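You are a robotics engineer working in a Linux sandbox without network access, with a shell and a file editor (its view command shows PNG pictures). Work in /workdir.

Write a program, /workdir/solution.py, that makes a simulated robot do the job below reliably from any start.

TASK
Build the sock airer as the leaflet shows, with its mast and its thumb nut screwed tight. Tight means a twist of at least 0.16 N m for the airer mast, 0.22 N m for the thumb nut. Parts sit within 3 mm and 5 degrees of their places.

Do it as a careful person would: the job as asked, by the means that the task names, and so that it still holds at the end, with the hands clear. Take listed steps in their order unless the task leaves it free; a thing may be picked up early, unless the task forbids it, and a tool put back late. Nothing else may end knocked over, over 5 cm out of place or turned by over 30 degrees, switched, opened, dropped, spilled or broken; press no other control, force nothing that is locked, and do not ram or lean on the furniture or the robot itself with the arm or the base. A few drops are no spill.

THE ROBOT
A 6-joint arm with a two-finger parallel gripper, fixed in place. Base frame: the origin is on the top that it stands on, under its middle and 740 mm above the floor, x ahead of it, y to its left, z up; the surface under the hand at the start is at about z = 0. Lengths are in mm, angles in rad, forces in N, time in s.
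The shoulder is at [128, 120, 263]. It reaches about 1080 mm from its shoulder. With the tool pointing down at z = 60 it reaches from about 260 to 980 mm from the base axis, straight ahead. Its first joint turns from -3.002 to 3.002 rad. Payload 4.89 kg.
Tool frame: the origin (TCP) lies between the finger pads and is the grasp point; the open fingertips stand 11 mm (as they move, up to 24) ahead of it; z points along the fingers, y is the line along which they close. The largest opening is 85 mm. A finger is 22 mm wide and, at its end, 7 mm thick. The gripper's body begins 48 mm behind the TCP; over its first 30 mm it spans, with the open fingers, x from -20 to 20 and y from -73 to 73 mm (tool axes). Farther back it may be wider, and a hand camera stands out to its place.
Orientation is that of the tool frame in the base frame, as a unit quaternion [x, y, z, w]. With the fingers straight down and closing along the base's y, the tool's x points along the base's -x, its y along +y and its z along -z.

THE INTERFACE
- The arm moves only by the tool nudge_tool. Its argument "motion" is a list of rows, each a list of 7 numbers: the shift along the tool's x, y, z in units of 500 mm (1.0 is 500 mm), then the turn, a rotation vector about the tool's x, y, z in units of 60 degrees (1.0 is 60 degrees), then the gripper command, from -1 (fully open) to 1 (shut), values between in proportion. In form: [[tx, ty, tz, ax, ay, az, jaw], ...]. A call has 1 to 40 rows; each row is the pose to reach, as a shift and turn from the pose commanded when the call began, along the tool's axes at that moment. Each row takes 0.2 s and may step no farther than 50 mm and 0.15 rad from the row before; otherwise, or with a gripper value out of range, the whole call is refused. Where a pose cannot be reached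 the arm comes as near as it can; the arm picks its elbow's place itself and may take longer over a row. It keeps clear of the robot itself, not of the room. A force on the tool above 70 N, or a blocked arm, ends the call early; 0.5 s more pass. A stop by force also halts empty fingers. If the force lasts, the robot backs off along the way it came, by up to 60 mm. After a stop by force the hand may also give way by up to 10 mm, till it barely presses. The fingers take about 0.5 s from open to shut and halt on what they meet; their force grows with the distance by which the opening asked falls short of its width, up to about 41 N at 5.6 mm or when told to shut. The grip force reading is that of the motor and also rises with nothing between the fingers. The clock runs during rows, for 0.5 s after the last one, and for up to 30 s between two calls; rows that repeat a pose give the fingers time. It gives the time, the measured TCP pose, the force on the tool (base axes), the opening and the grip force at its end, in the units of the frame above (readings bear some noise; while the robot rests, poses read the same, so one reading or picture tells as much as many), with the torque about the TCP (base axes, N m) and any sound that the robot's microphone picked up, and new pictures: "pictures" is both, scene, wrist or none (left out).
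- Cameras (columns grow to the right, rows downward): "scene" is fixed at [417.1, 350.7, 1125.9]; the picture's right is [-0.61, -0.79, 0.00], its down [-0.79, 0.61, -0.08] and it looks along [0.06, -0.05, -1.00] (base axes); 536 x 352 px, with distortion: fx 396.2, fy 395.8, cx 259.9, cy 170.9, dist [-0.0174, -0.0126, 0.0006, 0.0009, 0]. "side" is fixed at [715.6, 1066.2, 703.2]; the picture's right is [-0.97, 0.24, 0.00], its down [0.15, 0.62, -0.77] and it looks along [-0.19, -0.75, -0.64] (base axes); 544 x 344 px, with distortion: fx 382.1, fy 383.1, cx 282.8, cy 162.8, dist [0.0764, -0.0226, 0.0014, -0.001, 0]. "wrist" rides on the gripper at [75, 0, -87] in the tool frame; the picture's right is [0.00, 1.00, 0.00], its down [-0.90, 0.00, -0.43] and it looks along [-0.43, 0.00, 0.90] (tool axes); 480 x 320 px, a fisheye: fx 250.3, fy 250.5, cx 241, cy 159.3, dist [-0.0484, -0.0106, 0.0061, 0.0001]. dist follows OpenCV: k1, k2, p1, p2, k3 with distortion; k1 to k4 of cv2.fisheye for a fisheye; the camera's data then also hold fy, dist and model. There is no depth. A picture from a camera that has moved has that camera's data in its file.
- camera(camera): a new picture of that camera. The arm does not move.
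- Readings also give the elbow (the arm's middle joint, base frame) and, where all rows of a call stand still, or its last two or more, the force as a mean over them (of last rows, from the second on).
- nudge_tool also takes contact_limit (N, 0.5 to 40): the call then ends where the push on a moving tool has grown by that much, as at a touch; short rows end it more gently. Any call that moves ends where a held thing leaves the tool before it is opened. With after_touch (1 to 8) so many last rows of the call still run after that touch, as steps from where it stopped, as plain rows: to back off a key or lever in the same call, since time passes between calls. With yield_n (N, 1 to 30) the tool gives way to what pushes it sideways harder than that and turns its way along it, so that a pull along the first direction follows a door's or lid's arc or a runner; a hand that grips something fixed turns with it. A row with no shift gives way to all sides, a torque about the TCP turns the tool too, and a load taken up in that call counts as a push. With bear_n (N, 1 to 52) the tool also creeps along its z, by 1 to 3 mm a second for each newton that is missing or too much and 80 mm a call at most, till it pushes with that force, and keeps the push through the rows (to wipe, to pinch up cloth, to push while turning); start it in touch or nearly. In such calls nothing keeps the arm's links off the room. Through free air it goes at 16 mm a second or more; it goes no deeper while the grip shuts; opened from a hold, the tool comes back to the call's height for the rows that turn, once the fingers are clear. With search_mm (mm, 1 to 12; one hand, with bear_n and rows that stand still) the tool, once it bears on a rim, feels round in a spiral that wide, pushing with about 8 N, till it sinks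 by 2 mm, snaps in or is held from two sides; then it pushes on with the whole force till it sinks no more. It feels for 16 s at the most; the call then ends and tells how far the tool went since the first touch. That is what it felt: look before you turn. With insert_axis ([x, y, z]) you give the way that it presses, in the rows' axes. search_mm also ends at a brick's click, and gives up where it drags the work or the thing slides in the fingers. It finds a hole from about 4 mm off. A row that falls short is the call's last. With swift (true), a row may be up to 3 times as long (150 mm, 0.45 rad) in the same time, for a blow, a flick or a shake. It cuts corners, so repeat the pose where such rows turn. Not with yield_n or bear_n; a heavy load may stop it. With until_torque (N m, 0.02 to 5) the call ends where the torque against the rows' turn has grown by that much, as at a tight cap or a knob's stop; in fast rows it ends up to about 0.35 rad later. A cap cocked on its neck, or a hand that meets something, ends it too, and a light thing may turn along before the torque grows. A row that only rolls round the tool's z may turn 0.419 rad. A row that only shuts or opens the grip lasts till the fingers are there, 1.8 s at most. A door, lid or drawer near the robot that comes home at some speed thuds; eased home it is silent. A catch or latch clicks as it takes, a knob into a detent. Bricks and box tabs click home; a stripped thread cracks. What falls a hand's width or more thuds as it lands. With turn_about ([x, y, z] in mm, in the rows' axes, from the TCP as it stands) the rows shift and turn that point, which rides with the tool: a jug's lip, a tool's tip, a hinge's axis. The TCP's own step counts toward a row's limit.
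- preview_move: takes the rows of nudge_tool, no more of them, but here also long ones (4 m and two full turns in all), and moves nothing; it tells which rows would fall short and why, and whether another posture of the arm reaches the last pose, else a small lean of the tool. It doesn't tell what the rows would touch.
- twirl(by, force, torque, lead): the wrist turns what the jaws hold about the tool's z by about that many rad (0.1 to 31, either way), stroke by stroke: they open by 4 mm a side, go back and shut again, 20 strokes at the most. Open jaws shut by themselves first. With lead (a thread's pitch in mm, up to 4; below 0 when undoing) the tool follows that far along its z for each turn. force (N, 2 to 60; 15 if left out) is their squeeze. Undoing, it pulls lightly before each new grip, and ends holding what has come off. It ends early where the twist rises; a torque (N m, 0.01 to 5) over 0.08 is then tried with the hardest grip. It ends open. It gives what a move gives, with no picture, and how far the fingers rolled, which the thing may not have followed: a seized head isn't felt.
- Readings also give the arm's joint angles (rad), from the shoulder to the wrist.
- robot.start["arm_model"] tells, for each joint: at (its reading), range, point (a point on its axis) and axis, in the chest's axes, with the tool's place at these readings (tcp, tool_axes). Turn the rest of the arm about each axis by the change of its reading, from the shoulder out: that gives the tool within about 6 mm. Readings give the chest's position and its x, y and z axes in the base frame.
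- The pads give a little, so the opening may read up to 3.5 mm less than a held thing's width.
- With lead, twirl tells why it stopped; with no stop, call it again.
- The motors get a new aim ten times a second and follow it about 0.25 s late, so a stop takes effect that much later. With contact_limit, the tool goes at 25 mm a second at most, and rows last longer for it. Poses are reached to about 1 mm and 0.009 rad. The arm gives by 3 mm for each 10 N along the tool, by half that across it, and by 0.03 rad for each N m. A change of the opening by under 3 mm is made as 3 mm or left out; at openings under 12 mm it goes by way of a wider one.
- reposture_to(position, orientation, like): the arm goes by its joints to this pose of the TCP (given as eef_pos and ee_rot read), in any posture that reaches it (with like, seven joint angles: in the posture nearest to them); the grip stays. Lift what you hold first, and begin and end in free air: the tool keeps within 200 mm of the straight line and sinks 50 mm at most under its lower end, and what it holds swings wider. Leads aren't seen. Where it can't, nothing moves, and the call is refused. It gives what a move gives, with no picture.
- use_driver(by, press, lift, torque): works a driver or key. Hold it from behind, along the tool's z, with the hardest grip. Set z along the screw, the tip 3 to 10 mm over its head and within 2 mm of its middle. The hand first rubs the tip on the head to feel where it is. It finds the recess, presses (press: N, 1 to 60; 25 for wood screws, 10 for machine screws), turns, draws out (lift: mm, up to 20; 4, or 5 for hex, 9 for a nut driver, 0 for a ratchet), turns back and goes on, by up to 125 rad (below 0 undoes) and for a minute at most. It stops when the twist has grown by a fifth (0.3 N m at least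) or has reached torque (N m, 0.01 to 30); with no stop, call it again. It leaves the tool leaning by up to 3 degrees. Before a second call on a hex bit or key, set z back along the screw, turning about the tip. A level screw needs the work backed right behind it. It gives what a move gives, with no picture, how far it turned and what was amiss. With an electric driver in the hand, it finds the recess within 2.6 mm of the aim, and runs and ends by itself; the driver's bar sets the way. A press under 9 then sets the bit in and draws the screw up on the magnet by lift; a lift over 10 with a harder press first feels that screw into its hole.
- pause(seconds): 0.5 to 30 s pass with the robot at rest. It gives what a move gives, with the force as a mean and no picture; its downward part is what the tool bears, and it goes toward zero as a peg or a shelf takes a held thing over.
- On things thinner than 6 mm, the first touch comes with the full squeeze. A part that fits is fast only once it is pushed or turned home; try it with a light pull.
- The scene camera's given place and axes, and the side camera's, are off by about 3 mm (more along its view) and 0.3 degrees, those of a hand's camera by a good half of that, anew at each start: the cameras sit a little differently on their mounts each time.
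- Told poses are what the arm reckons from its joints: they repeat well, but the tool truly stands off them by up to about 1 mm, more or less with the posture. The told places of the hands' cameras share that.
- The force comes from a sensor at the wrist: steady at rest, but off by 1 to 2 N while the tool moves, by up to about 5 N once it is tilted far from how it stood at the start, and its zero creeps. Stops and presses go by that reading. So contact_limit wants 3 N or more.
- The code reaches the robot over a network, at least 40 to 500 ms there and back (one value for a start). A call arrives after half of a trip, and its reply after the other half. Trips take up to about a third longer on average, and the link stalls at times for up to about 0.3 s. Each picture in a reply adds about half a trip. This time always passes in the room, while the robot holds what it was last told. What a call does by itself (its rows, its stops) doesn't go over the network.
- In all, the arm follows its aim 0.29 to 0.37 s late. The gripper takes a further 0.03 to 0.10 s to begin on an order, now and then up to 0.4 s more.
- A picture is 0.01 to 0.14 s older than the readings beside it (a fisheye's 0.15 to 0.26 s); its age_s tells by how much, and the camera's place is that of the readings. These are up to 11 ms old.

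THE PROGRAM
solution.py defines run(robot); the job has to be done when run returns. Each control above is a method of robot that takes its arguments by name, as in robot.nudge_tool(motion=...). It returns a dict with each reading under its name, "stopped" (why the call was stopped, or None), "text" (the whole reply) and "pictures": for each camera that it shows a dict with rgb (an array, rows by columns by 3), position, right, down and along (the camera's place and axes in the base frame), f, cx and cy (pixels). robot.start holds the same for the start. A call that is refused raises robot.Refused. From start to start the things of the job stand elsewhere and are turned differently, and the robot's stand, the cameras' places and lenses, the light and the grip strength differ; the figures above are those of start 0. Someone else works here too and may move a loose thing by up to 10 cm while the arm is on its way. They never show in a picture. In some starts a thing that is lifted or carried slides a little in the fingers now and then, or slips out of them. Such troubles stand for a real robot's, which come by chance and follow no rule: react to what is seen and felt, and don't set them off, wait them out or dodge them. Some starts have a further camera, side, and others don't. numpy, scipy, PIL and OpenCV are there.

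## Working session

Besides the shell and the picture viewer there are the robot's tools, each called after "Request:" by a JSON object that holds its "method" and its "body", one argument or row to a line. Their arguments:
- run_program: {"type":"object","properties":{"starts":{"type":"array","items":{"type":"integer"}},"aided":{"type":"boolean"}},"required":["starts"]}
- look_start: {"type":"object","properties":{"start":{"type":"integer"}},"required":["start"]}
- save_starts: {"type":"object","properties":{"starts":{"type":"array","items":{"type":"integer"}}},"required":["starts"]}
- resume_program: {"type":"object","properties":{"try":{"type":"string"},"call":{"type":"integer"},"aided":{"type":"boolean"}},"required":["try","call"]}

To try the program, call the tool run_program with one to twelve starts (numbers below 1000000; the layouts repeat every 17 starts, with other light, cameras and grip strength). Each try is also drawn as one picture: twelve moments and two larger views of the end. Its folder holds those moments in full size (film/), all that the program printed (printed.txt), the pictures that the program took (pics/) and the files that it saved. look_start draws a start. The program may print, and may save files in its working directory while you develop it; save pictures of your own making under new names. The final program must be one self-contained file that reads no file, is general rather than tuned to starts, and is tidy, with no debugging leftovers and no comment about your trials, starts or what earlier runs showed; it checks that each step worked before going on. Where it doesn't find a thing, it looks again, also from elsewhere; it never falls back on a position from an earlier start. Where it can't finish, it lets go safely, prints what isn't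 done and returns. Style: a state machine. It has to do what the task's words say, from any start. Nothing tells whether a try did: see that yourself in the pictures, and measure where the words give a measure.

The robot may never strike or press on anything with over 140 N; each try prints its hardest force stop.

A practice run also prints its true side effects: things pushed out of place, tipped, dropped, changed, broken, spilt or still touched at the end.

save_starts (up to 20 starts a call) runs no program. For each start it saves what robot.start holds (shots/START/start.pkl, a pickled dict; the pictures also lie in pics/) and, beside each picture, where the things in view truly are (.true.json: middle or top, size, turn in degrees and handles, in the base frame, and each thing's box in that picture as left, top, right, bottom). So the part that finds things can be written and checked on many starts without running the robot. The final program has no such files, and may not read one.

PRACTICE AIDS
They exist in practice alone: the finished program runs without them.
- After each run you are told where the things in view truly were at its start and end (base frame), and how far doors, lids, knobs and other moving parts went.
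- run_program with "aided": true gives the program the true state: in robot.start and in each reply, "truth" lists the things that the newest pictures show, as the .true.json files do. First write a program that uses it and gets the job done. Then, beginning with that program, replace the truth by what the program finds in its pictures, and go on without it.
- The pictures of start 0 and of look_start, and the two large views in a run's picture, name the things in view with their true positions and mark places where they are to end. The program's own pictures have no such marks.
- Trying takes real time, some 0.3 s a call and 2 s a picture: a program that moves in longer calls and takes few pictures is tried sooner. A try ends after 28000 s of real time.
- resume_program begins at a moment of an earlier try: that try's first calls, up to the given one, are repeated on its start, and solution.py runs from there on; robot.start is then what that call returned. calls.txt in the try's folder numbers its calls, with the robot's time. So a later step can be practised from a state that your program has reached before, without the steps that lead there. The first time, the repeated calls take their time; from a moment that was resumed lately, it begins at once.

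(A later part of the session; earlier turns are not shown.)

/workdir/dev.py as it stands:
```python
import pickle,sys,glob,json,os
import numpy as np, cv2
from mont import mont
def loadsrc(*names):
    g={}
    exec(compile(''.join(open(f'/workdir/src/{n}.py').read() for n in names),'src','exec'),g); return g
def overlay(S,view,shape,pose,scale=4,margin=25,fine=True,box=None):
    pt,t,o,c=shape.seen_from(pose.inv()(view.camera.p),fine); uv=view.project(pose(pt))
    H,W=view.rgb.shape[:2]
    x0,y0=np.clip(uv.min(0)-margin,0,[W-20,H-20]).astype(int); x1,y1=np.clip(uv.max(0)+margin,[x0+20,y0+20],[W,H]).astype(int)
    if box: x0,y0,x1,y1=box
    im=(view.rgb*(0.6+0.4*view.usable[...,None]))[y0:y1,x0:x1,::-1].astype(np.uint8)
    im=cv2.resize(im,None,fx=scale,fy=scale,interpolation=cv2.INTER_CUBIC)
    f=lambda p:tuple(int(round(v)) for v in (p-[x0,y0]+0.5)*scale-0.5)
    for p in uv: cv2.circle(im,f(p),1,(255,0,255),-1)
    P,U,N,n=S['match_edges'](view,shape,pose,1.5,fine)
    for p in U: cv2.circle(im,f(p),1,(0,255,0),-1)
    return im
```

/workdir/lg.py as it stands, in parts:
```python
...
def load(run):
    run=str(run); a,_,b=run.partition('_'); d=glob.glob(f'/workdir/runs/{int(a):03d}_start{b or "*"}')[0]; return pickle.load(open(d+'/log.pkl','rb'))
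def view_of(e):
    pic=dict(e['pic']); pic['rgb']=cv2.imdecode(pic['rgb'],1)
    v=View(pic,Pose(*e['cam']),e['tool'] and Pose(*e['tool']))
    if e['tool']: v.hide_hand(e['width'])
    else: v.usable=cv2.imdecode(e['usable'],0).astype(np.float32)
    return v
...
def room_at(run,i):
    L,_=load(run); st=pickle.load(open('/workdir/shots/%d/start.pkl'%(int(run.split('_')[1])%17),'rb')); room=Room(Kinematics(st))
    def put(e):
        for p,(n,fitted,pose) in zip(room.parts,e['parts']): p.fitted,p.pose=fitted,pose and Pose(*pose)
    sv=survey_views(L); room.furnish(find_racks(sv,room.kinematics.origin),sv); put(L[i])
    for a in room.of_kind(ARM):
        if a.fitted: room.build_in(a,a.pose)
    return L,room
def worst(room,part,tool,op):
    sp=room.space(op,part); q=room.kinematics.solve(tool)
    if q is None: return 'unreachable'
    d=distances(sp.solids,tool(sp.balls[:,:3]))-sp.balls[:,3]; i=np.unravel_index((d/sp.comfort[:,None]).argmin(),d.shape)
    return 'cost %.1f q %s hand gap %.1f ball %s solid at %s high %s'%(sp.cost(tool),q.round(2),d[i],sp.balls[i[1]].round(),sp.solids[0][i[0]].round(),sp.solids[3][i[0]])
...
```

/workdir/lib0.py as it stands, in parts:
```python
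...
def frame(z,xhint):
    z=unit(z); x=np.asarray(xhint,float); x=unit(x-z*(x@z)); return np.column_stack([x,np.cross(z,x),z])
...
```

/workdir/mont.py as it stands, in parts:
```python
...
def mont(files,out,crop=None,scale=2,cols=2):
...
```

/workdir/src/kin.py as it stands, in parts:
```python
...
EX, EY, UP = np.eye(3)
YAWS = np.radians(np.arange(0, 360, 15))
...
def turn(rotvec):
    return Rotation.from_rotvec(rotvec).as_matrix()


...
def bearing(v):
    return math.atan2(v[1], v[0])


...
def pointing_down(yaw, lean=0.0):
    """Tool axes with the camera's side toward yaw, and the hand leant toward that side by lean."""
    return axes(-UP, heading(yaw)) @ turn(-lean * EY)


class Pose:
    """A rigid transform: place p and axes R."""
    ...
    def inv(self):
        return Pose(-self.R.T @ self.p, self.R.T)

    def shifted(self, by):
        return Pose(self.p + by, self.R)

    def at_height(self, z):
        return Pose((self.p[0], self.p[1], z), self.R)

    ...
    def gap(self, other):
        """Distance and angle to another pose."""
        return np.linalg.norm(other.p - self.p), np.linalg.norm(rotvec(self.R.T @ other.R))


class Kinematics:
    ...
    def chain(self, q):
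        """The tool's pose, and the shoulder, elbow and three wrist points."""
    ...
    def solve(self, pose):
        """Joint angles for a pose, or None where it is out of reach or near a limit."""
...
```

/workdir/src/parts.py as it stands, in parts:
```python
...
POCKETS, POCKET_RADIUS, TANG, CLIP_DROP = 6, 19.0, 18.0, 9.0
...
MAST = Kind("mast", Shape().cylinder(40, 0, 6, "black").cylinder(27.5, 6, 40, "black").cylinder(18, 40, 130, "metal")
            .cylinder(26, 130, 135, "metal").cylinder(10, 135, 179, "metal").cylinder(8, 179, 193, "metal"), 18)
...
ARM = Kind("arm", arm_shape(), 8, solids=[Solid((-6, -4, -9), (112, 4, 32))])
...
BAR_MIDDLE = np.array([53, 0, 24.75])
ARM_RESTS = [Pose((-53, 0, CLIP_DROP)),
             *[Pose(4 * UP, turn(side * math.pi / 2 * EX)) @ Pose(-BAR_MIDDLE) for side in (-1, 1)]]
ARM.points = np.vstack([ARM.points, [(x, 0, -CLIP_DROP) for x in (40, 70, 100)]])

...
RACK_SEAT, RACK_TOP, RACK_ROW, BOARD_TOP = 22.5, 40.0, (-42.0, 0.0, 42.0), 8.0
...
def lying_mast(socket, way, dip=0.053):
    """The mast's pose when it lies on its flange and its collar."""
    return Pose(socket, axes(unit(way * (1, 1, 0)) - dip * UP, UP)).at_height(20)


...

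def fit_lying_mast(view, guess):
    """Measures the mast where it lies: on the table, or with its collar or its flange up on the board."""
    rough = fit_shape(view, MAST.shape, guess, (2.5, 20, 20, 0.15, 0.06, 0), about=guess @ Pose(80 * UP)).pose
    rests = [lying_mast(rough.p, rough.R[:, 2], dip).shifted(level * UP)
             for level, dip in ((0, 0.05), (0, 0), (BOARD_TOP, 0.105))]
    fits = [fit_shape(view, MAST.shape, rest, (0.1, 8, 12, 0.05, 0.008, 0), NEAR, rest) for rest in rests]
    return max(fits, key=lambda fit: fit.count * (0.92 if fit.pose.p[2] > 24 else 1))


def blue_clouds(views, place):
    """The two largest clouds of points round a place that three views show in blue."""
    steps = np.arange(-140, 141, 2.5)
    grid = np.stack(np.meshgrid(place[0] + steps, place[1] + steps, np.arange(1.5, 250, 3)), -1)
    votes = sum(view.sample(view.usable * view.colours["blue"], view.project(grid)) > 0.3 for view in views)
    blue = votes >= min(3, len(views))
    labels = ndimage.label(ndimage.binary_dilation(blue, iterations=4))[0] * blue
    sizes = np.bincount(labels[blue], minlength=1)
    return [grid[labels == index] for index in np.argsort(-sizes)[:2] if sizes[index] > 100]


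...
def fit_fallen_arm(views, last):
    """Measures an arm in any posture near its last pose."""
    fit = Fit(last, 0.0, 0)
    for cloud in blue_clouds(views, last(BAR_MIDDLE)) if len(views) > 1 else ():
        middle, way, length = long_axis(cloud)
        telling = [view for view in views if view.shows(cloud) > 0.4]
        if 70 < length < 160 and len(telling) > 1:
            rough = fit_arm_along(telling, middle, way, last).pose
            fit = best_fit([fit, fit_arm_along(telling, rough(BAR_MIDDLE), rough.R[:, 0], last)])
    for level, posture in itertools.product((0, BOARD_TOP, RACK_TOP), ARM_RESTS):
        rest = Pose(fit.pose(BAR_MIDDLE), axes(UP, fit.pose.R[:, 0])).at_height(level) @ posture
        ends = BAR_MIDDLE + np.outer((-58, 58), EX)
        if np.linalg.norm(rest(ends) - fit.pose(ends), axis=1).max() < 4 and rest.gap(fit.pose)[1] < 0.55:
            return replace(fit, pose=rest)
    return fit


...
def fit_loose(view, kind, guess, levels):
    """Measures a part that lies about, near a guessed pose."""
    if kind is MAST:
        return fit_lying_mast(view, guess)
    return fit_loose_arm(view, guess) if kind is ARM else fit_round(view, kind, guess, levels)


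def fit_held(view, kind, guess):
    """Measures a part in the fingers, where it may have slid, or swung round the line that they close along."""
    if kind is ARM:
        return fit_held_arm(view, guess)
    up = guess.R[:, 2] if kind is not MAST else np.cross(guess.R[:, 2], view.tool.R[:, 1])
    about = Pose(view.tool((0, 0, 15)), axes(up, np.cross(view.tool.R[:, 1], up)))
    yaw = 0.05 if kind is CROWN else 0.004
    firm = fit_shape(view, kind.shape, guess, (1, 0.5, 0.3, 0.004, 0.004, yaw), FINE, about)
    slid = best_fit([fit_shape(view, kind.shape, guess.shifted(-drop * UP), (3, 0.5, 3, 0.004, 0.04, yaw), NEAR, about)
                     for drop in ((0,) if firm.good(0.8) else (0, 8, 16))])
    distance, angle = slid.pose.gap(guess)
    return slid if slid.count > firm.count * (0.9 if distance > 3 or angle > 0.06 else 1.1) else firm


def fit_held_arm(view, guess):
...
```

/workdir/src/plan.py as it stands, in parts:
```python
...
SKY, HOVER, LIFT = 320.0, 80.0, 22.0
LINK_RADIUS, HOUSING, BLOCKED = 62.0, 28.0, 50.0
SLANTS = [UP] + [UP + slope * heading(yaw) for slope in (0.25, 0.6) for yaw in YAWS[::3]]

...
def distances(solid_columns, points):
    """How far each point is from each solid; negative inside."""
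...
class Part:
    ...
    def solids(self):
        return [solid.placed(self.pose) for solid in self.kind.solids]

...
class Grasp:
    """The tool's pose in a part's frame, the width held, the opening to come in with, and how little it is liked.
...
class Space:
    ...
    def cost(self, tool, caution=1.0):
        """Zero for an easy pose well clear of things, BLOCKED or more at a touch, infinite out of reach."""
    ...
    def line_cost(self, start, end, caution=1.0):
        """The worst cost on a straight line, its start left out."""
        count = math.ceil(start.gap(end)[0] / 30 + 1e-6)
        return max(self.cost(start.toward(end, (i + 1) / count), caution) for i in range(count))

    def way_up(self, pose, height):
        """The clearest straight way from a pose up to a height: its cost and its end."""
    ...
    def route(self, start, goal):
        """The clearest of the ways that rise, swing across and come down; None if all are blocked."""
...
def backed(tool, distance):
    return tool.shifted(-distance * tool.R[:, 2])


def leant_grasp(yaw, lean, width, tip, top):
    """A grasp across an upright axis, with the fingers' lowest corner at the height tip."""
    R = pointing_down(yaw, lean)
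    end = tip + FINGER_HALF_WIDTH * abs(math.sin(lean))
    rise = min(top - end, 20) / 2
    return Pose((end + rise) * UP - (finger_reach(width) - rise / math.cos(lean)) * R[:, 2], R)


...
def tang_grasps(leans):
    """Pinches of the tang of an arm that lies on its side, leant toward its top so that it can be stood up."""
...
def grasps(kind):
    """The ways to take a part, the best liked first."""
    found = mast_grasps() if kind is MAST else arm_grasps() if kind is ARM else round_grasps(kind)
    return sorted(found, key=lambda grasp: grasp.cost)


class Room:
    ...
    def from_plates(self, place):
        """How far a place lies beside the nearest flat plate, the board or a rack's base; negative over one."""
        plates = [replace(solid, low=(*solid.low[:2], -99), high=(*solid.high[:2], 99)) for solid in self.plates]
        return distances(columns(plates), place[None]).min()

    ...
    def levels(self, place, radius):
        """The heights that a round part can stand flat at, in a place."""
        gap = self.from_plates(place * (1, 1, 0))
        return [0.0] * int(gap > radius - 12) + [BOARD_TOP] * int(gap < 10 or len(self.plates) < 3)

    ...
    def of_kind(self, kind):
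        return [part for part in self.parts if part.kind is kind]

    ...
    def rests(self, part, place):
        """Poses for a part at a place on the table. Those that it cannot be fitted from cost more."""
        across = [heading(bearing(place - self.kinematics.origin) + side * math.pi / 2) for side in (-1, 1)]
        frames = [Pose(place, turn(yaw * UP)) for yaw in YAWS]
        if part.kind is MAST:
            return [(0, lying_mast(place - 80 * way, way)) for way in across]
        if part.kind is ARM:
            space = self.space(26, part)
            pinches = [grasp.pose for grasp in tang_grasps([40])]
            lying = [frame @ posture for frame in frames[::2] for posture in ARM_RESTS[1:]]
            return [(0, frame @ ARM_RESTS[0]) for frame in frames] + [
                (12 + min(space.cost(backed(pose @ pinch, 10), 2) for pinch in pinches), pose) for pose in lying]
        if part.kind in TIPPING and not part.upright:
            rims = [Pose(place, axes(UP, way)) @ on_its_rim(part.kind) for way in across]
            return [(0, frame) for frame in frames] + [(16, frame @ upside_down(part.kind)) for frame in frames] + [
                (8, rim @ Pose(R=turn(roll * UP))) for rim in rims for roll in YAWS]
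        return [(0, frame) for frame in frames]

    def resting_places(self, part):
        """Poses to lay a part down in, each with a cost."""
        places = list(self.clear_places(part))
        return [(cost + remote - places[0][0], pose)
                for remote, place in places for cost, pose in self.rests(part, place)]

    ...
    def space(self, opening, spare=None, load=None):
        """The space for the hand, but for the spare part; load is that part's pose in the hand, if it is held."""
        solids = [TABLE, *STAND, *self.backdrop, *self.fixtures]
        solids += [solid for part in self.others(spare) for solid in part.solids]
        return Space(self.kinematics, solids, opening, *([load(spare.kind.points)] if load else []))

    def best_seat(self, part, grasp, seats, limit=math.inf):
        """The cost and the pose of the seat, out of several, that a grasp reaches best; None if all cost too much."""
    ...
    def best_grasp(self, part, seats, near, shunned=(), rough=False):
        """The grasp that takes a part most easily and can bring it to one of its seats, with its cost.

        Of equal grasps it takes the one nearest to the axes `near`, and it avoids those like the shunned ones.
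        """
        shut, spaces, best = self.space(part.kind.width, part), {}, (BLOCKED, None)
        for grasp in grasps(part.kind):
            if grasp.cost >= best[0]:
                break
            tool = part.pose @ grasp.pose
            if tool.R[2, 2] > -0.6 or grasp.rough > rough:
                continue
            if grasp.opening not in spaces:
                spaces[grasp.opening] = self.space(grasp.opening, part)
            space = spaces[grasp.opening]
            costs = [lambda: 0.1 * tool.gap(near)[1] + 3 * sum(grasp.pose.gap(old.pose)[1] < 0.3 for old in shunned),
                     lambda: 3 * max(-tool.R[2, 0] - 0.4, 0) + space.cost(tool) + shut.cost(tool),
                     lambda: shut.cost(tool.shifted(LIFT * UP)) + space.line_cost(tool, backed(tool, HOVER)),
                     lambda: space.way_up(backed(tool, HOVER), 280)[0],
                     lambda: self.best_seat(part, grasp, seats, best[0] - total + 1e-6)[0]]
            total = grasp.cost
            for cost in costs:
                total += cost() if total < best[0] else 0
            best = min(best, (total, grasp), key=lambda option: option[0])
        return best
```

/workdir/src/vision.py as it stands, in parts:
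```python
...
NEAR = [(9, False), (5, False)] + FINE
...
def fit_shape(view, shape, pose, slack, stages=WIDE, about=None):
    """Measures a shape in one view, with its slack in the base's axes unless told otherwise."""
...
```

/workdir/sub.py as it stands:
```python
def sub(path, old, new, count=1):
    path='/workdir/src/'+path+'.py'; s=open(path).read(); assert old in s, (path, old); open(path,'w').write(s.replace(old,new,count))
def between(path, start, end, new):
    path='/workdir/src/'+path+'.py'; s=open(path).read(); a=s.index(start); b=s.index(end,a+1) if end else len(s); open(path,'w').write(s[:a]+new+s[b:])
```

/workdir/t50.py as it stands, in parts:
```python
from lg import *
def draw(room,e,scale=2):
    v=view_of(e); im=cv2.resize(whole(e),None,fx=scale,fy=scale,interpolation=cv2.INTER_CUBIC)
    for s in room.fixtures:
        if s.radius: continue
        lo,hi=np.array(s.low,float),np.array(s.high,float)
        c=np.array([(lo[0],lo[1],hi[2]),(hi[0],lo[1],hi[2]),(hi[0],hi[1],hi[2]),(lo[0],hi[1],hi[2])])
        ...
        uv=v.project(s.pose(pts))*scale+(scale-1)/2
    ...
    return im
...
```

```bash
cd /workdir && cat > t54.py <<'EOF'
from lg import *
for d in sorted(glob.glob('runs/031*')+glob.glob('runs/033*')+glob.glob('runs/039*')+glob.glob('runs/04*')):
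    n=int(d.split('start')[1]); run=d[5:8]+'_%d'%n; L,_=load(run)
    for i,e in enumerate(L):
        if e['state']!='AIM' or e['part']=='arm': continue
        fs=[f for f in e['fits'] if f[0]==e['part']]
        if not fs: continue
        firm=fs[0]; g=Pose(firm[1],firm[2]); rest=fs[1:]
        slid=max(rest,key=lambda f:f[5]*f[6]); dist,ang=Pose(slid[3],slid[4]).gap(g)
        if dist>2.5 or ang>0.04 or firm[5]<0.6: print(run,i,e['part'],'firm %.2f %d'%firm[5:7],'slid %.2f %d'%slid[5:7],((slid[3]-g.p)@g.R).round(1),'%.0f deg'%np.degrees(ang),'TAKEN' if slid[6]>firm[6]*(0.9 if dist>3 or ang>.06 else 1.1) else '')
EOF
python3 t54.py
```

```text
031_20 17 mast firm 0.74 87 slid 0.74 92 [-2.3  0.  -1. ] 2 deg 
031_20 58 nut firm 0.58 21 slid 0.81 29 [-0.1  0.4  1. ] 2 deg TAKEN
031_23 33 crown firm 0.51 115 slid 0.51 116 [0.7 0.3 0.3] 0 deg 
031_24 17 mast firm 0.57 69 slid 0.83 98 [ 2.6 -0.2  0.9] 3 deg TAKEN
031_27 17 mast firm 0.57 83 slid 0.73 90 [-5.8 -0.5 -1.2] 2 deg TAKEN
031_27 52 disc firm 0.83 93 slid 0.93 100 [-0.4  0.5 -0.9] 3 deg 
031_28 13 dish firm 0.31 61 slid 0.88 177 [ 0.2  0.  -4. ] 1 deg TAKEN
031_28 54 disc firm 0.77 84 slid 0.92 104 [ 1.1  1.1 -2.4] 2 deg TAKEN
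031_31 65 disc firm 0.79 85 slid 0.82 91 [ 1.9 -1.1 -2.3] 1 deg TAKEN
031_33 17 mast firm 0.52 81 slid 0.79 124 [-13.2   0.1  -1.3] 6 deg TAKEN
033_18 52 disc firm 0.72 76 slid 0.83 90 [-1.6 -0.7 -2.5] 2 deg TAKEN
033_34 52 disc firm 0.83 90 slid 0.87 93 [-0.1  0.3 -0.6] 3 deg 
033_44 13 dish firm 0.30 60 slid 0.98 200 [-0.6  0.1 -5.2] 1 deg TAKEN
033_44 24 crown firm 0.97 193 slid 0.98 195 [ 0.2 -0.3 -1.4] 4 deg TAKEN
039_51 52 disc firm 0.77 86 slid 0.94 102 [-0.1 -0.2 -0.9] 3 deg TAKEN
039_57 52 disc firm 0.72 79 slid 0.96 99 [0.2 0.1 0.2] 6 deg TAKEN
039_58 17 mast firm 0.75 91 slid 0.80 93 [ 0.8 -0.7 -0.7] 2 deg 
039_58 56 nut firm 0.76 28 slid 0.82 31 [ 0.6 -0.1 -3.3] 1 deg TAKEN
039_59 52 disc firm 0.72 78 slid 0.84 93 [-0.3 -1.8 -2.2] 1 deg TAKEN
039_61 52 disc firm 0.88 98 slid 0.94 103 [ 0.4 -0.2 -1.4] 3 deg 
040_62 17 mast firm 0.82 78 slid 0.81 87 [ 1.9 -0.2 -0.4] 2 deg TAKEN
040_62 66 disc firm 0.68 72 slid 0.91 100 [ 3.2  2.3 -3.4] 2 deg TAKEN
040_65 17 mast firm 0.68 92 slid 0.70 74 [ 9.1  0.5 -0.8] 5 deg 
040_67 19 mast firm 0.72 103 slid 0.69 113 [-8.  -2.2 -5.7] 1 deg TAKEN
040_67 32 mast firm 0.40 49 slid 0.51 66 [ -1.   -0.  -10.6] 1 deg TAKEN
040_67 33 mast firm 0.44 57 slid 0.67 78 [18.1  0.5  6.2] 6 deg TAKEN
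040_67 68 disc firm 0.38 40 slid 0.82 90 [-0.6 -1.3 -3.9] 5 deg TAKEN
040_68 52 disc firm 0.81 89 slid 0.85 91 [-0.6  0.9  0.5] 3 deg 
040_69 24 crown firm 0.97 234 slid 0.98 235 [ 0.2 -0.1 -0.3] 4 deg TAKEN
```

```bash
cd /workdir && python3 - <<'EOF'
from sub import *
sub('parts','''    distance, angle = slid.pose.gap(guess)
    return slid if slid.count > firm.count * (0.9 if distance > 3 or angle > 0.06 else 1.1) else firm
''','''    distance, angle = slid.pose.gap(guess)
    least = firm.count * (0.9 if distance > 3 or angle > 0.06 else 1.1)
    return slid if slid.share > firm.share + 0.02 and slid.count > least else firm
''')
EOF
cat > t55.py <<'EOF'
from lg import *
import time
L,room=room_at('40_67',16); part=room.of_kind(MAST)[0]
print(part.pose.p,part.pose.R[:,2])
axis=room.foot.pose.at_height(42).p; seats=[(0,Pose(axis,turn(y*UP))) for y in YAWS]
for nm,s in (('seat',seats),('aside',room.resting_places(part))):
    t=time.time(); c,g=room.best_grasp(part,s,Pose(R=pointing_down(0)),rough=True); print(nm,c,g and (g.pose.p,g.pose.R[:,2],g.pose.R[:,0],g.cost),time.time()-t)
rows=[]
for g in grasps(MAST):
    tool=part.pose@g.pose; sp=room.space(g.opening,part); c=sp.cost(tool)
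    if c<BLOCKED: rows.append((c,sp.line_cost(tool,backed(tool,HOVER)),sp.way_up(backed(tool,HOVER),280)[0],g))
print(len(rows),len(grasps(MAST)))
for c,l,u,g in sorted(rows,key=lambda r:r[0]+r[1]+r[2]+r[3].cost)[:8]: print('%.1f %.1f %.1f %.1f'%(c,l,u,g.cost),g.pose.p,g.pose.R[:,2],g.pose.R[2,0].round(1),g.opening,worst(room,part,part.pose@g.pose,g.opening))
EOF
python3 t55.py
```

```text
[192.05 102.75  20.08] [ 0.93 -0.38 -0.05]
seat 50.0 None 1.1588740348815918
aside 50.0 None 0.9696304798126221
0 1680
```

```bash
cd /workdir && cat >> t55.py <<'EOF'
for g in [g for g in grasps(MAST) if abs(g.pose.R[1,2])<.01 and g.opening==36 and g.cost<3.5][:400:6]: print(g.pose.p.round(),g.pose.R[:,2],g.pose.R[2,0].round(1),worst(room,part,part.pose@g.pose,g.opening))
import t50
mont([t50.draw(room,L[16],1),t50.draw(room,L[15],1)],'v/a.png',scale=1,cols=2)
EOF
python3 t55.py | cut -c1-220; sed -n '/view 15 /,/view 17 /p' runs/040_start67/log.txt | grep fit
```

```text
[192.05 102.75  20.08] [ 0.93 -0.38 -0.05]
seat 50.0 None 1.0506229400634766
aside 50.0 None 1.0301239490509033
0 1680
[10.  0. 79.] [-0.94  0.   -0.34] -0.9 cost 51.4 q [-0.34  0.25  2.72  2.58  1.55  0.04] hand gap -3.5 ball [ -6. -26.  23.   0.] solid at [282.  70.   0.] high [105.  35.   8.]
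[10.  0. 94.] [-0.94  0.   -0.34] -0.9 cost 52.9 q [-0.35  0.27  2.69  2.56  1.56  0.04] hand gap -3.1 ball [ 0. 26. 23.  0.] solid at [282.  70.   0.] high [105.  35.   8.]
[15.  0. 84.] [-0.87  0.   -0.5 ] -0.9 cost 50.3 q [-0.35  0.3   2.6   2.33  1.55  0.03] hand gap -2.3 ball [-11.  26.  23.   0.] solid at [282.  70.   0.] high [105.  35.   8.]
[16.  0. 96.] [-0.94  0.   -0.34] -0.9 cost 50.7 q [-0.35  0.24  2.68  2.52  1.56  0.04] hand gap -1.8 ball [-11.  26.  23.   0.] solid at [282.  70.   0.] high [105.  35.   8.]
[14.  0. 64.] [-0.98  0.   -0.17] -1.0 unreachable
[13.  0. 86.] [-0.77  0.   -0.64] -0.8 cost 50.0 q [-0.35  0.4   2.48  2.14  1.55  0.02] hand gap -3.2 ball [-11.  26.  23.   0.] solid at [282.  70.   0.] high [105.  35.   8.]
[17.  0. 93.] [-0.98  0.   -0.17] -1.0 cost inf q [-0.34  0.21  2.8   2.79  1.56  0.05] hand gap -0.3 ball [-11.  26.  23.   0.] solid at [282.  70.   0.] high [105.  35.   8.]
[ 11.   0. 107.] [-0.98  0.   -0.17] -1.0 cost inf q [-0.34  0.26  2.77  2.81  1.56  0.04] hand gap -3.5 ball [  0. -26.  23.   0.] solid at [282.  70.   0.] high [105.  35.   8.]
[ 14.   0. 107.] [-0.98  0.   -0.17] -1.0 cost inf q [-0.34  0.24  2.77  2.79  1.56  0.04] hand gap -4.0 ball [-11.  26.  23.   0.] solid at [282.  70.   0.] high [105.  35.   8.]
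[11.  0. 60.] [-0.98  0.    0.17] -1.0 unreachable
[13.  0. 70.] [-0.94  0.    0.34] -0.9 unreachable
[16.  0. 69.] [-0.94  0.    0.34] -0.9 unreachable
[10.  0. 86.] [-0.94  0.    0.34] -0.9 unreachable
[13.  0. 85.] [-0.94  0.    0.34] -0.9 unreachable
[10.  0. 66.] [-0.94  0.   -0.34] 0.9 unreachable
[ 10.   0. 101.] [-0.94  0.    0.34] -0.9 unreachable
[11.  0. 75.] [-1.  0.  0.] 1.0 unreachable
[11.  0. 92.] [-0.98  0.   -0.17] 1.0 unreachable
[14.  0. 64.] [-0.98  0.   -0.17] 1.0 unreachable
[11.  0. 73.] [-0.98  0.    0.17] 1.0 unreachable
[17.  0. 93.] [-0.98  0.   -0.17] 1.0 unreachable
[ 11.   0. 107.] [-0.98  0.   -0.17] 1.0 unreachable
      fit mast 0.62 167 moved [ 9.38 -3.39 -6.28] [-1.  -2.4 -0.1] at [193.3 102.3  21.7]
      fit mast 0.60 168 moved [-1.2   0.41  0.08] [-0.  -0.1 -0. ] at [192.1 102.8  20.1]
      fit mast 0.60 152 moved [-0.78  0.23  0.03] [-0. -0.  0.] at [192.5 102.6  20. ]
      fit mast 0.53 136 moved [ 2.76 -1.25 -0.32] [-0.1 -0.2 -0.1] at [196.  101.1  27.7]
      fit mast 0.62 171 moved [ 1.17 -0.73  2.68] [-0.5 -1.3 -0. ] at [193.2 102.   22.8]
      fit mast 0.60 166 moved [-1.57  0.63  0.08] [ 0.   0.1 -0.1] at [191.7 102.6  20.1]
      fit mast 0.59 163 moved [-0.9   0.22  0.02] [-0.1 -0.3  0.1] at [192.3 102.2  20. ]
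      fit mast 0.58 159 moved [ 1.33 -0.07 -0.15] [-0.  -0.  -0.2] at [194.6 102.   27.9]
```

View /workdir/v/a.png

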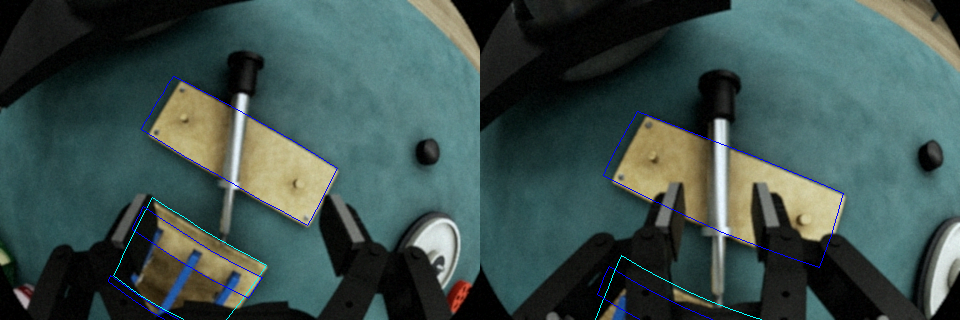

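```bash
cd /workdir && cat > p18.py <<'EOF'
from sub import *
between('parts','def fit_lying_mast','def blue_clouds','''def mast_can_lie(pose, levels):
    """Whether the mast is borne at its flange and further up, and sinks in nowhere."""
    flange, *upper = [[pose(along * UP)[2] - radius - level for level in levels(pose(along * UP), 4)]
                      for along, radius in ((3, 20), (80, 9), (120, 9), (132, 13))]
    borne = all(min(map(abs, gaps)) < 4 for gaps in (flange, sum(upper, [])))
    return borne and all(max(gaps) > -2 for gaps in (flange, *upper))


def fit_lying_mast(view, guess, levels):
    """Measures the mast where it lies: most likely on the table, or with its collar or its flange up on a plate."""
    free = fit_shape(view, MAST.shape, guess, (2.5, 20, 20, 0.15, 0.06, 0), about=guess @ Pose(80 * UP))
    rests = [lying_mast(free.pose.p, free.pose.R[:, 2], dip).shifted(level * UP)
             for level, dip in ((0, 0.05), (0, 0), (BOARD_TOP, 0.105), (BOARD_TOP, 0.05))]
    fits = [fit_shape(view, MAST.shape, rest, (0.1, 8, 12, 0.05, 0.008, 0), NEAR, rest)
            for rest in rests if mast_can_lie(rest, levels)]
    return max([*fits, free], key=lambda fit: fit.count * (0.7 if fit is free else 1 - fit.pose.p[2] / 200))


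''')
sub('parts','return fit_lying_mast(view, guess)','return fit_lying_mast(view, guess, levels)')
EOF
python3 p18.py; cat > t56.py <<'EOF'
from lg import *
import json
for d in sorted(glob.glob('runs/033*')+glob.glob('runs/039*')+glob.glob('runs/040*')):
    n=int(d.split('start')[1]); run=d[5:8]+'_%d'%n; L,_=load(run)
    idx=[i for i,e in enumerate(L) if e['part']=='mast' and e['state'] in('LOOK','GRASP')][:2]
    T=[t for f in glob.glob('shots/%d/pics/*.true.json'%(n%17)) for t in json.load(open(f))['things'] if 'mast' in t['name']][0]
    L,room=room_at(run,idx[0]); out=''
    for i in idx:
        pose=Pose(*[p for nm,f,p in L[i]['parts'] if nm=='mast'][0]); f=fit_lying_mast(view_of(L[i]),pose,room.levels)
        out+=' | %.2f z%.0f %s %.0f'%(f.share,f.pose.p[2],((f.pose((0,0,97))-T['centre'])@f.pose.R).round(0),np.degrees(np.arccos(f.pose.R[2,2]))-T['tilt'])
    print(run,n%17,out)
EOF
python3 t56.py | sed 's/\. / /g; s/\.\]/]/g; s/  */ /g' | sort -k2 -n | awk '{printf "%s      %s", $0, (NR%2?"":"\n")}'
```

```text
033_34 0 | 0.66 z20 [-0 0 -0] 0 | 0.65 z20 [ 0 -0 -1] -0      039_51 0 | 0.65 z20 [ 0 -0 -1] -0 | 0.75 z20 [ 0 -0 -1] -0      
040_68 0 | 0.58 z20 [ 1 -1 -1] -1 | 0.58 z20 [ 1 -1 -1] -1      033_18 1 | 0.71 z20 [ 0 -1 -1] -0 | 0.60 z20 [ 1 0 -0] -1      
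039_52 1 | 0.68 z20 [ 0 -0 -1] -0 | 0.72 z20 [ 1 -0 -0] -1      040_52 1 | 0.80 z20 [ 0 -0 -1] -0 | 0.66 z20 [ 1 -0 -1] -0      
040_69 1 | 0.76 z20 [ 0 0 -1] -0 | 0.69 z20 [ 1 -0 -1] -0      033_36 2 | 0.79 z20 [ 0 1 -0] -0 | 0.77 z20 [ 1 0 -0] -1      
039_53 2 | 0.76 z20 [-0 1 0] 0 | 0.73 z20 [ 0 0 -0] -0      040_70 2 | 0.75 z20 [0 0 0] -0 | 0.82 z20 [1 0 0] -0      
039_54 3 | 0.64 z20 [ 2 -0 -1] -1 | 0.52 z20 [ 0 -0 -1] -0      040_71 3 | 0.68 z20 [-0 -1 -1] 0 | 0.74 z20 [-0 -1 -1] 0      
039_55 4 | 0.68 z20 [-0 0 -0] 0 | 0.64 z20 [ 0 -0 -0] -0      040_72 4 | 0.70 z20 [-0 -0 -0] 0 | 0.78 z20 [ 1 -1 -0] -0      
033_39 5 | 0.55 z20 [-0 0 -0] -0 | 0.72 z20 [ 0 0 -1] -0      039_56 5 | 0.66 z20 [ 1 -0 -1] -0 | 0.69 z20 [ 1 -1 -1] -1      
040_56 5 | 0.67 z20 [ 1 -0 -2] -1 | 0.65 z20 [ 1 -1 -1] -1      033_23 6 | 0.69 z20 [ 0 0 -0] -0 | 0.67 z20 [ 1 -0 -1] -0      
039_57 6 | 0.63 z20 [ 1 -0 -1] -1 | 0.54 z20 [ 0 -0 -1] -0      039_58 7 | 0.63 z20 [ 1 -0 -1] -0 | 0.47 z20 [-0 -1 -1] -0      
033_42 8 | 0.75 z20 [-0 1 -0] 0 | 0.69 z20 [ 1 0 -0] -0      039_59 8 | 0.75 z20 [-0 -0 0] -0 | 0.76 z20 [ 0 -1 0] -0      
033_26 9 | 0.42 z20 [ -2 -4 -22] 1 | 0.70 z20 [-1 0 1] 1      039_60 9 | 0.47 z20 [-2 0 -7] 1 | 0.52 z20 [ 0 -0 -0] 0      
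033_44 10 | 0.66 z20 [ 1 -1 0] -0 | 0.74 z20 [ 0 -1 -0] -0      039_61 10 | 0.65 z20 [ 0 -0 -0] -0 | 0.71 z20 [ 1 -0 0] -0      
040_62 11 | 0.77 z20 [ 1 -1 -0] -0 | 0.69 z20 [ 2 -0 -0] -1      033_46 12 | 0.73 z20 [-0 0 -1] 0 | 0.62 z20 [-1 0 -1] 0      
039_63 12 | 0.66 z20 [-1 1 -1] 0 | 0.62 z20 [-0 0 -1] -0      033_47 13 | 0.69 z28 [-0 -0 1] -0 | 0.71 z28 [ 0 -0 1] -1      
040_64 13 | 0.66 z28 [-0 -0 1] -0 | 0.78 z28 [-0 -0 1] -0      040_65 14 | 0.72 z28 [-5 10 2] 3 | 0.62 z28 [-5 9 3] 3      
033_49 15 | 0.76 z20 [ 1 -0 -1] -0 | 0.65 z20 [ 1 -0 -1] -0      040_66 15 | 0.74 z20 [-0 -1 0] -0 | 0.69 z20 [ 0 -0 -0] -0      
033_50 16 | 0.68 z20 [-1 -0 -0] -0 | 0.69 z20 [-1 -1 -0] -0      040_67 16 | 0.60 z20 [-1 -1 -1] -0 | 0.59 z20 [-0 -0 -1] -0      
```

```bash
cd /workdir && cat > t57.py <<'EOF'
from lg import *
import t50,json
print([t for f in glob.glob('shots/14/pics/*.true.json') for t in json.load(open(f))['things'] if 'mast' in t['name']][0])
L,_=load('40_65'); idx=[i for i,e in enumerate(L) if e['part']=='mast' and e['state'] in('LOOK','GRASP')][:2]
L,room=room_at('40_65',idx[0])
for i in idx:
    view=view_of(L[i]); guess=Pose(*[p for nm,f,p in L[i]['parts'] if nm=='mast'][0])
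    free = fit_shape(view, MAST.shape, guess, (2.5, 20, 20, 0.15, 0.06, 0), about=guess @ Pose(80 * UP)); print('free',free.share,free.count,free.pose((0,0,97)),free.pose.R[2,2])
    for level, dip in ((0, 0.05), (0, 0), (BOARD_TOP, 0.105), (BOARD_TOP, 0.05)):
        rest=lying_mast(free.pose.p, free.pose.R[:, 2], dip).shifted(level * UP); f=fit_shape(view, MAST.shape, rest, (0.1, 8, 12, 0.05, 0.008, 0), NEAR, rest)
        print(level,dip,mast_can_lie(rest,room.levels),[round(room.from_plates(rest(a*UP))) for a in (3,80,120,132)],'%.2f'%f.share,f.count,f.pose((0,0,97)))
mont([t50.draw(room,L[i],1) for i in idx],'v/a.png',scale=1,cols=2)
EOF
python3 t57.py
```

```text
{'name': 'airer mast', 'centre': [499.0, 38.0, 23.0], 'size': [40.0, 40.0, 194.0], 'yaw': 0.0, 'tilt': 93, 'foot_top_z': [-2.0, 48.0], 'box': [338, 63, 379, 168]}
free 0.7318007662835249 191 [501.08  28.42  17.3 ] -0.11549579703586893
0 0.05 False [-20, 23, 5, 14] 0.71 191 [501.35  28.4   15.13]
0 0 False [-20, 23, 5, 14] 0.61 165 [501.84  28.68  18.96]
8.0 0.105 True [-20, 23, 5, 13] 0.72 188 [500.76  28.36  17.42]
8.0 0.05 False [-20, 23, 5, 14] 0.69 185 [501.98  28.65  22.61]
free 0.5841121495327103 125 [501.55  28.76  18.75] -0.0713842397753574
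0 0.05 False [-21, 23, 5, 14] 0.61 111 [501.5   28.72  15.33]
0 0 False [-21, 23, 5, 14] 0.55 99 [502.29  28.78  19.7 ]
8.0 0.105 True [-21, 24, 5, 13] 0.62 112 [501.06  28.85  17.8 ]
8.0 0.05 False [-21, 23, 5, 14] 0.57 105 [502.52  26.56  23.42]
```

View /workdir/v/a.png

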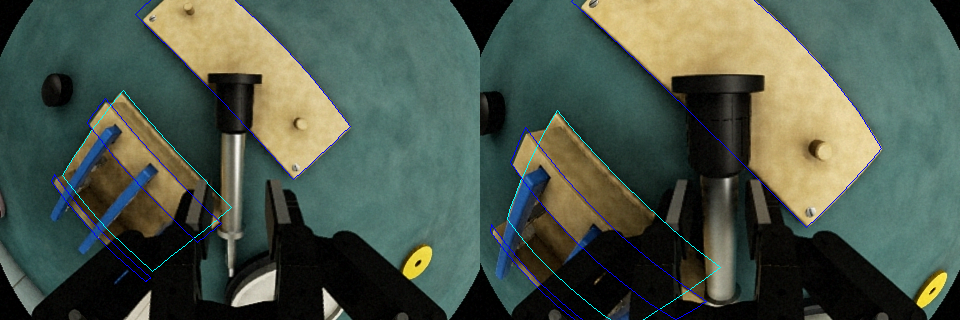

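```bash
cd /workdir && cat > p19.py <<'EOF'
from sub import *
between('plan','''    for along, roll, lean, past, yaw, opening in itertools.product(''','''    yield from tang_grasps((45''','''    for along, roll, lean, past, side, opening in itertools.product(
            (20.5, 55, 85, 102), np.arange(-180, 180, 22.5), range(-60, 61, 15), (5, 2.5), (-1, 1), (26, 20)):
        misses_clips = not 45 < abs(roll) < 157 or along < 30 or (abs(lean) >= 30 and along < 100)
        if misses_clips and lean > -45:
            pose = leant_grasp(bearing(side * EX), math.radians(-lean), ARM.width, -past, 7)
            cost = 3 + abs(lean) / 15 - past / 3 + 3 * (roll % 90 > 0) + (opening < 26)
            rolled = Pose((along + side * lean / 7, 0, BAR_MIDDLE[2]), turn(math.radians(roll) * EX))
            yield Grasp(rolled @ pose, 13.5, opening, cost, True)
''')
EOF
python3 - <<'EOF'
from lg import *
R=pointing_down(0,0.5); print(R[:,2],R[:,0])
EOF
```

```text
[-0.48  0.   -0.88] [ 0.88  0.   -0.48]
```

```bash
cd /workdir && cat > p19.py <<'EOF'
from sub import *
between('plan','''    for along, roll, lean, past, yaw, opening in itertools.product(''','''    yield from tang_grasps((45''','''    for along, roll, lean, past, side, opening in itertools.product(
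            (20.5, 55, 85, 102), np.arange(-180, 180, 22.5), range(-60, 31, 15), (5, 2.5), (-1, 1), (26, 20)):
        misses_clips = not 45 < abs(roll) < 157 or along < 30 or (abs(lean) >= 30 and along < 100)
        if misses_clips:
            pose = leant_grasp(bearing(side * EX), math.radians(lean), ARM.width, -past, 7)
            cost = 3 + abs(lean) / 15 - past / 3 + 3 * (roll % 90 > 0) + (opening < 26)
            rolled = Pose((along - side * lean / 7, 0, BAR_MIDDLE[2]), turn(math.radians(roll) * EX))
            yield Grasp(rolled @ pose, 13.5, opening, cost, True)
''')
between('parts','ARM_RESTS = [','ARM.points = ','''ON_CLIPS = Pose((-53, 0, CLIP_DROP))
ON_SIDES = [Pose(4 * UP, turn(side * math.pi / 2 * EX)) @ Pose(-BAR_MIDDLE) for side in (-1, 1)]
ON_BACK = Pose((-53, 0, ARM.height), turn(math.pi * EX))
''')
sub('parts','(0, BOARD_TOP, RACK_TOP), ARM_RESTS)','(0, BOARD_TOP, RACK_TOP), (ON_CLIPS, ON_BACK, *ON_SIDES))')
sub('plan','''for posture in ARM_RESTS[1:]]
            return [(0, frame @ ARM_RESTS[0]) for frame in frames] + [
''','''for posture in ON_SIDES]
            return [(0, frame @ ON_CLIPS) for frame in frames] + [(22, frame @ ON_BACK) for frame in frames[::2]] + [
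''')
sub('plan','for slope in (0.25, 0.6)','for slope in (0.25, 0.6, 1.3)')
sub('plan','tool.R[2, 2] > -0.6','tool.R[2, 2] > -0.4')
EOF
python3 p19.py; cat > t58.py <<'EOF'
from lg import *
import time
run,i=sys.argv[1],int(sys.argv[2]); L,room=room_at(run,i)
part=[a for a in room.of_kind(ARM) if not a.fitted and a.pose.R[2,2]<.99][0]
print(len(grasps(ARM)),part.middle,part.pose.R[:,2])
for step in range(4):
    t=time.time(); seats=room.resting_places(part); c,g=room.best_grasp(part,seats,Pose(R=pointing_down(0)),rough=True)
    if g is None: print('none',time.time()-t); break
    tool=part.pose@g.pose; seat=room.best_seat(part,g,seats)[1]
    print('%.1f %.1f'%(c,g.cost),g.pose.p,g.pose.R[:,2],'tool z',tool.R[:,2],'-> seat',seat.p.round(),seat.R[:,2],'%.1f s'%(time.time()-t))
    sp=room.space(g.width,part,g.pose.inv()); start=backed(tool.shifted(LIFT*UP),HOVER-LIFT); r=sp.route(start,(seat@g.pose).shifted(HOVER*UP))
    print('   route',r and ['%.1f'%sp.line_cost(start,r[0]),r[0].p-start.p])
    part.pose=seat
    if seat.R[2,2]>.9: break
EOF
python3 t58.py 40_71 118
```

```text
2788 [650.87 122.14  11.02] [ 0.   -0.01 -1.  ]
none 1.3914787769317627
```

```bash
cd /workdir && cat > t59.py <<'EOF'
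from lg import *
import collections
def why(room,part,top=6):
    rows=[]; cnt=collections.Counter(); sp={}
    for g in grasps(part.kind):
        tool=part.pose@g.pose
        if tool.R[2,2]>-0.4: continue
        s=sp.setdefault(g.opening,None) or room.space(g.opening,part); sp[g.opening]=s
        if room.kinematics.solve(tool) is None: cnt['unreach']+=1; continue
        d=distances(s.solids,tool(s.balls[:,:3]))-s.balls[:,3]; c=s.cost(tool)
        if c<BLOCKED: rows.append((c,s.line_cost(tool,backed(tool,HOVER)),s.way_up(backed(tool,HOVER),280)[0],g))
        else:
            i=d.min(1).argmin()
            if d.min()>0.3:
                q=room.kinematics.solve(tool); J=np.array(room.kinematics.chain(q)[1][1:]); i=distances(s.solids,J).min(1).argmin(); cnt['link '+str(s.solids[3][i])]+=1
            else: cnt['hand '+str(s.solids[3][i])]+=1
    print(len(rows),cnt.most_common())
    for c,l,u,g in sorted(rows,key=lambda r:r[0]+r[1]+r[2]+r[3].cost)[:top]: print('%.1f %.1f %.1f %.1f'%(c,l,u,g.cost),g.pose.p.round(),(part.pose@g.pose).R[:,2],g.opening,worst(room,part,part.pose@g.pose,g.opening))
if __name__=='__main__':
    run,i=sys.argv[1],int(sys.argv[2]); L,room=room_at(run,i)
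    part=[a for a in room.parts if a.kind.name==sys.argv[3] and not a.fitted and (a.kind is not ARM or a.pose.R[2,2]<.99)][0]
    print(room.frame.inv()(part.middle),room.frame.inv()(room.foot.pose.p),room.frame.inv()(room.backdrop[-1].pose.p),room.frame.inv()(room.kinematics.origin),room.frame.R.T@part.pose.R[:,0])
    why(room,part)
EOF
python3 t59.py 40_71 118 arm
```

```text
[-72.22  57.87  11.02] [-53.03 -27.33   0.  ] [-6.67 97.8   0.  ] [ 432.76 -272.18  263.  ] [-0.9  -0.44 -0.01]
0 [('hand [112.   4.  32.]', 304), ('hand [215. 282.   0.]', 265), ('hand [ 0.  0. 14.]', 94), ('hand [ 0.  0. 24.]', 64), ('hand [2000. 2000.    0.]', 56), ('hand [  0.   0. 130.]', 38), ('hand [90.  67.  17.5]', 18), ('hand [ 0.  0. 12.]', 11), ('hand [13.  67.  17.5]', 11), ('hand [ 0.  0. 40.]', 4), ('hand [ 0.  0. 22.]', 2), ('unreach', 1)]
```

```bash
cd /workdir && cat > t60.py <<'EOF'
from lg import *
import time
def free(room,part,leans,twists,top=8):
    s=room.space(22,part); rows=[]
    for along,roll,lean,tw,side in itertools.product((0,20.5,55,85,102),np.arange(-180,180,22.5),leans,twists,(-1,1)):
        pose=leant_grasp(bearing(side*EX),math.radians(lean),8,-2.5,7)
        g=Pose((along-side*lean/7,0,BAR_MIDDLE[2]),turn(math.radians(roll)*EX)@turn(math.radians(tw)*UP))@pose
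        tool=part.pose@g
        if tool.R[2,2]>-0.2: continue
        c=s.cost(tool)
        if c<BLOCKED: rows.append((c+s.line_cost(tool,backed(tool,HOVER)),along,roll,lean,tw,side))
    print(len(rows),[np.round(r,1).tolist() for r in sorted(rows)[:top]])
for i in (46,118):
    L,room=room_at('40_71',i); part=[a for a in room.of_kind(ARM) if not a.fitted and a.pose.R[2,2]<.9][0]
    print(i,[round(np.degrees(bearing(room.frame.R.T@a.pose.R[:,0]))) for a in room.of_kind(ARM) if a.fitted])
    free(room,part,range(-75,31,15),(0,)); free(room,part,range(-75,31,15),(-30,-15,15,30))
EOF
python3 t60.py
```

```text
46 [-71, 109]
0 []
1 [[107.9, 0.0, -180.0, 0.0, 30.0, 1.0]]
118 [-71, 109, -11, 169, -131]
0 []
1 [[115.9, 0.0, -180.0, 0.0, 30.0, 1.0]]
```

```bash
cd /workdir && cat > p20.py <<'EOF'
from sub import *
between('plan','def arm_grasps','def round_grasps','''def arm_holds():
    """Where a fallen arm can be pinched: how far along, from which side, how near to the bar's axis, and a cost."""
    for along, roll, tip in itertools.product((20.5, 55, 85, 102), np.arange(-180, 180, 22.5), (-5, -2.5)):
        yield along, roll, tip, tip / 3
    for along, roll, tip in itertools.product((0, 40, 70, 100), (157.5, 180, -157.5), (11, 21)):
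        if along or tip < 20:
            yield along, roll, tip, tip / 10


def arm_grasps():
    """Grasps across the bar from above; for a fallen arm, also from all round its bar, its clips and its tang."""
    for lean, tip in itertools.product((0, 8, -8, 16, -16, 24), (10, 19.5)):
        pose = leant_grasp(math.pi, math.radians(lean), ARM.width, tip, ARM.height).shifted(25 * EX)
        yield Grasp(pose, ARM.width, 26, abs(lean) / 3 + 1.5 * (tip > 10))
    for (along, roll, tip, cost), lean, side, opening in itertools.product(
            arm_holds(), range(-60, 31, 15), (-1, 1), (26, 20)):
        misses_clips = not 45 < abs(roll) < 157 or along < 30 or (abs(lean) >= 30 and along < 100)
        if misses_clips:
            pose = leant_grasp(bearing(side * EX), math.radians(lean), ARM.width, tip, tip + 11)
            rolled = Pose((along - side * lean / 7, 0, BAR_MIDDLE[2]), turn(math.radians(roll) * EX))
            cost += 3 + abs(lean) / 15 + 3 * (roll % 90 > 0) + (opening < 26)
            yield Grasp(rolled @ pose, 13.5, opening, cost, True)
    yield from tang_grasps((45, 40, 20, 0, -20, -45))


''')
EOF
python3 p20.py; python3 t59.py 40_71 46 arm | cut -c1-200; python3 t58.py 40_71 46; python3 t58.py 40_71 118
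```

```text
[-71.8  57.8   9.4] [-53.43 -27.46   0.  ] [-6.67 97.8   0.  ] [ 432.76 -272.18  263.  ] [-0.9  -0.44 -0.01]
35 [('hand [215. 282.   0.]', 446), ('hand [112.   4.  32.]', 293), ('hand [ 0.  0. 24.]', 220), ('hand [ 0.  0. 14.]', 158), ('hand [2000. 2000.    0.]', 95), ('hand [  0.   0. 130.]', 76), ('hand [ 
0.7 0.0 0.0 6.1 [103.  -0. -22.] [-0.09 -0.26 -0.96] 26 cost 0.7 q [0.16 0.74 1.62 2.23 1.81 2.08] hand gap 5.9 ball [ -6. -20.  24.   0.] solid at [577. 169.  14.] high [ 0.  0. 12.]
0.3 0.0 0.0 7.1 [103.  -0. -22.] [-0.09 -0.26 -0.96] 20 cost 0.3 q [0.16 0.74 1.62 2.23 1.81 2.08] hand gap 7.5 ball [-11. -18.  24.   0.] solid at [577. 169.  14.] high [ 0.  0. 12.]
0.3 0.0 0.0 7.1 [106.  -0. -23.] [-0.16 -0.48 -0.86] 26 cost 0.3 q [0.24 0.83 1.47 1.98 2.01 2.21] hand gap 7.5 ball [  0. -20.  24.   0.] solid at [577. 169.  14.] high [ 0.  0. 12.]
0.1 0.0 0.0 8.1 [106.  -0. -23.] [-0.16 -0.48 -0.86] 20 cost 0.1 q [0.24 0.83 1.47 1.98 2.01 2.21] hand gap 9.1 ball [  0. -18.  24.   0.] solid at [577. 169.  14.] high [ 0.  0. 12.]
0.6 0.0 0.0 8.1 [109.  -0. -21.] [-0.23 -0.68 -0.7 ] 26 cost 0.6 q [ 0.3   0.94  1.29  1.69  2.19 -0.76] hand gap 6.6 ball [-11.  20.  24.   0.] solid at [577. 169.  14.] high [ 0.  0. 12.]
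1.7 0.0 0.0 7.1 [106.  -0. -23.] [-0.16 -0.48 -0.86] 26 cost 1.7 q [ 0.24  0.83  1.47  1.98  2.01 -0.93] hand gap 4.3 ball [ 78.   0. -96.  24.] solid at [595. 161. 178.] high [112.   4.  32.]
3376 [650.53 121.9    9.4 ] [-0.   -0.01 -1.  ]
28.9 6.1 [102.98  -0.   -22.28] [-0.26  0.    0.97] tool z [-0.09 -0.26 -0.96] -> seat [450. 537.  32.] [ 0. -0. -1.] 3.0 s
   route ['0.0', array([ 0.  ,  0.  , 39.68])]
23.5 1.3 [20.5   0.    5.75] [ 0. -0.  1.] tool z [ 0.  0. -1.] -> seat [450. 537.  32.] [ 0. -0. -1.] 16.5 s
   route ['0.0', array([0., 0., 0.])]
23.5 1.3 [20.5   0.    5.75] [ 0. -0.  1.] tool z [ 0.  0. -1.] -> seat [450. 537.  32.] [ 0. -0. -1.] 17.0 s
   route ['0.0', array([0., 0., 0.])]
23.5 1.3 [20.5   0.    5.75] [ 0. -0.  1.] tool z [ 0.  0. -1.] -> seat [450. 537.  32.] [ 0. -0. -1.] 17.4 s
   route ['0.0', array([0., 0., 0.])]
3376 [650.87 122.14  11.02] [ 0.   -0.01 -1.  ]
38.4 9.1 [ -6.13 -14.27  -9.7 ] [0.5  0.33 0.8 ] tool z [ 0.48  0.36 -0.8 ] -> seat [450. 537.  32.] [ 0. -0. -1.] 2.7 s
   route ['0.0', array([-88.69, -88.69, 209.05])]
23.5 1.3 [20.5   0.    5.75] [ 0. -0.  1.] tool z [ 0.  0. -1.] -> seat [450. 537.  32.] [ 0. -0. -1.] 16.2 s
   route ['0.0', array([0., 0., 0.])]
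23.5 1.3 [20.5   0.    5.75] [ 0. -0.  1.] tool z [ 0.  0. -1.] -> seat [450. 537.  32.] [ 0. -0. -1.] 16.1 s
   route ['0.0', array([0., 0., 0.])]
23.5 1.3 [20.5   0.    5.75] [ 0. -0.  1.] tool z [ 0.  0. -1.] -> seat [450. 537.  32.] [ 0. -0. -1.] 16.7 s
   route ['0.0', array([0., 0., 0.])]
```

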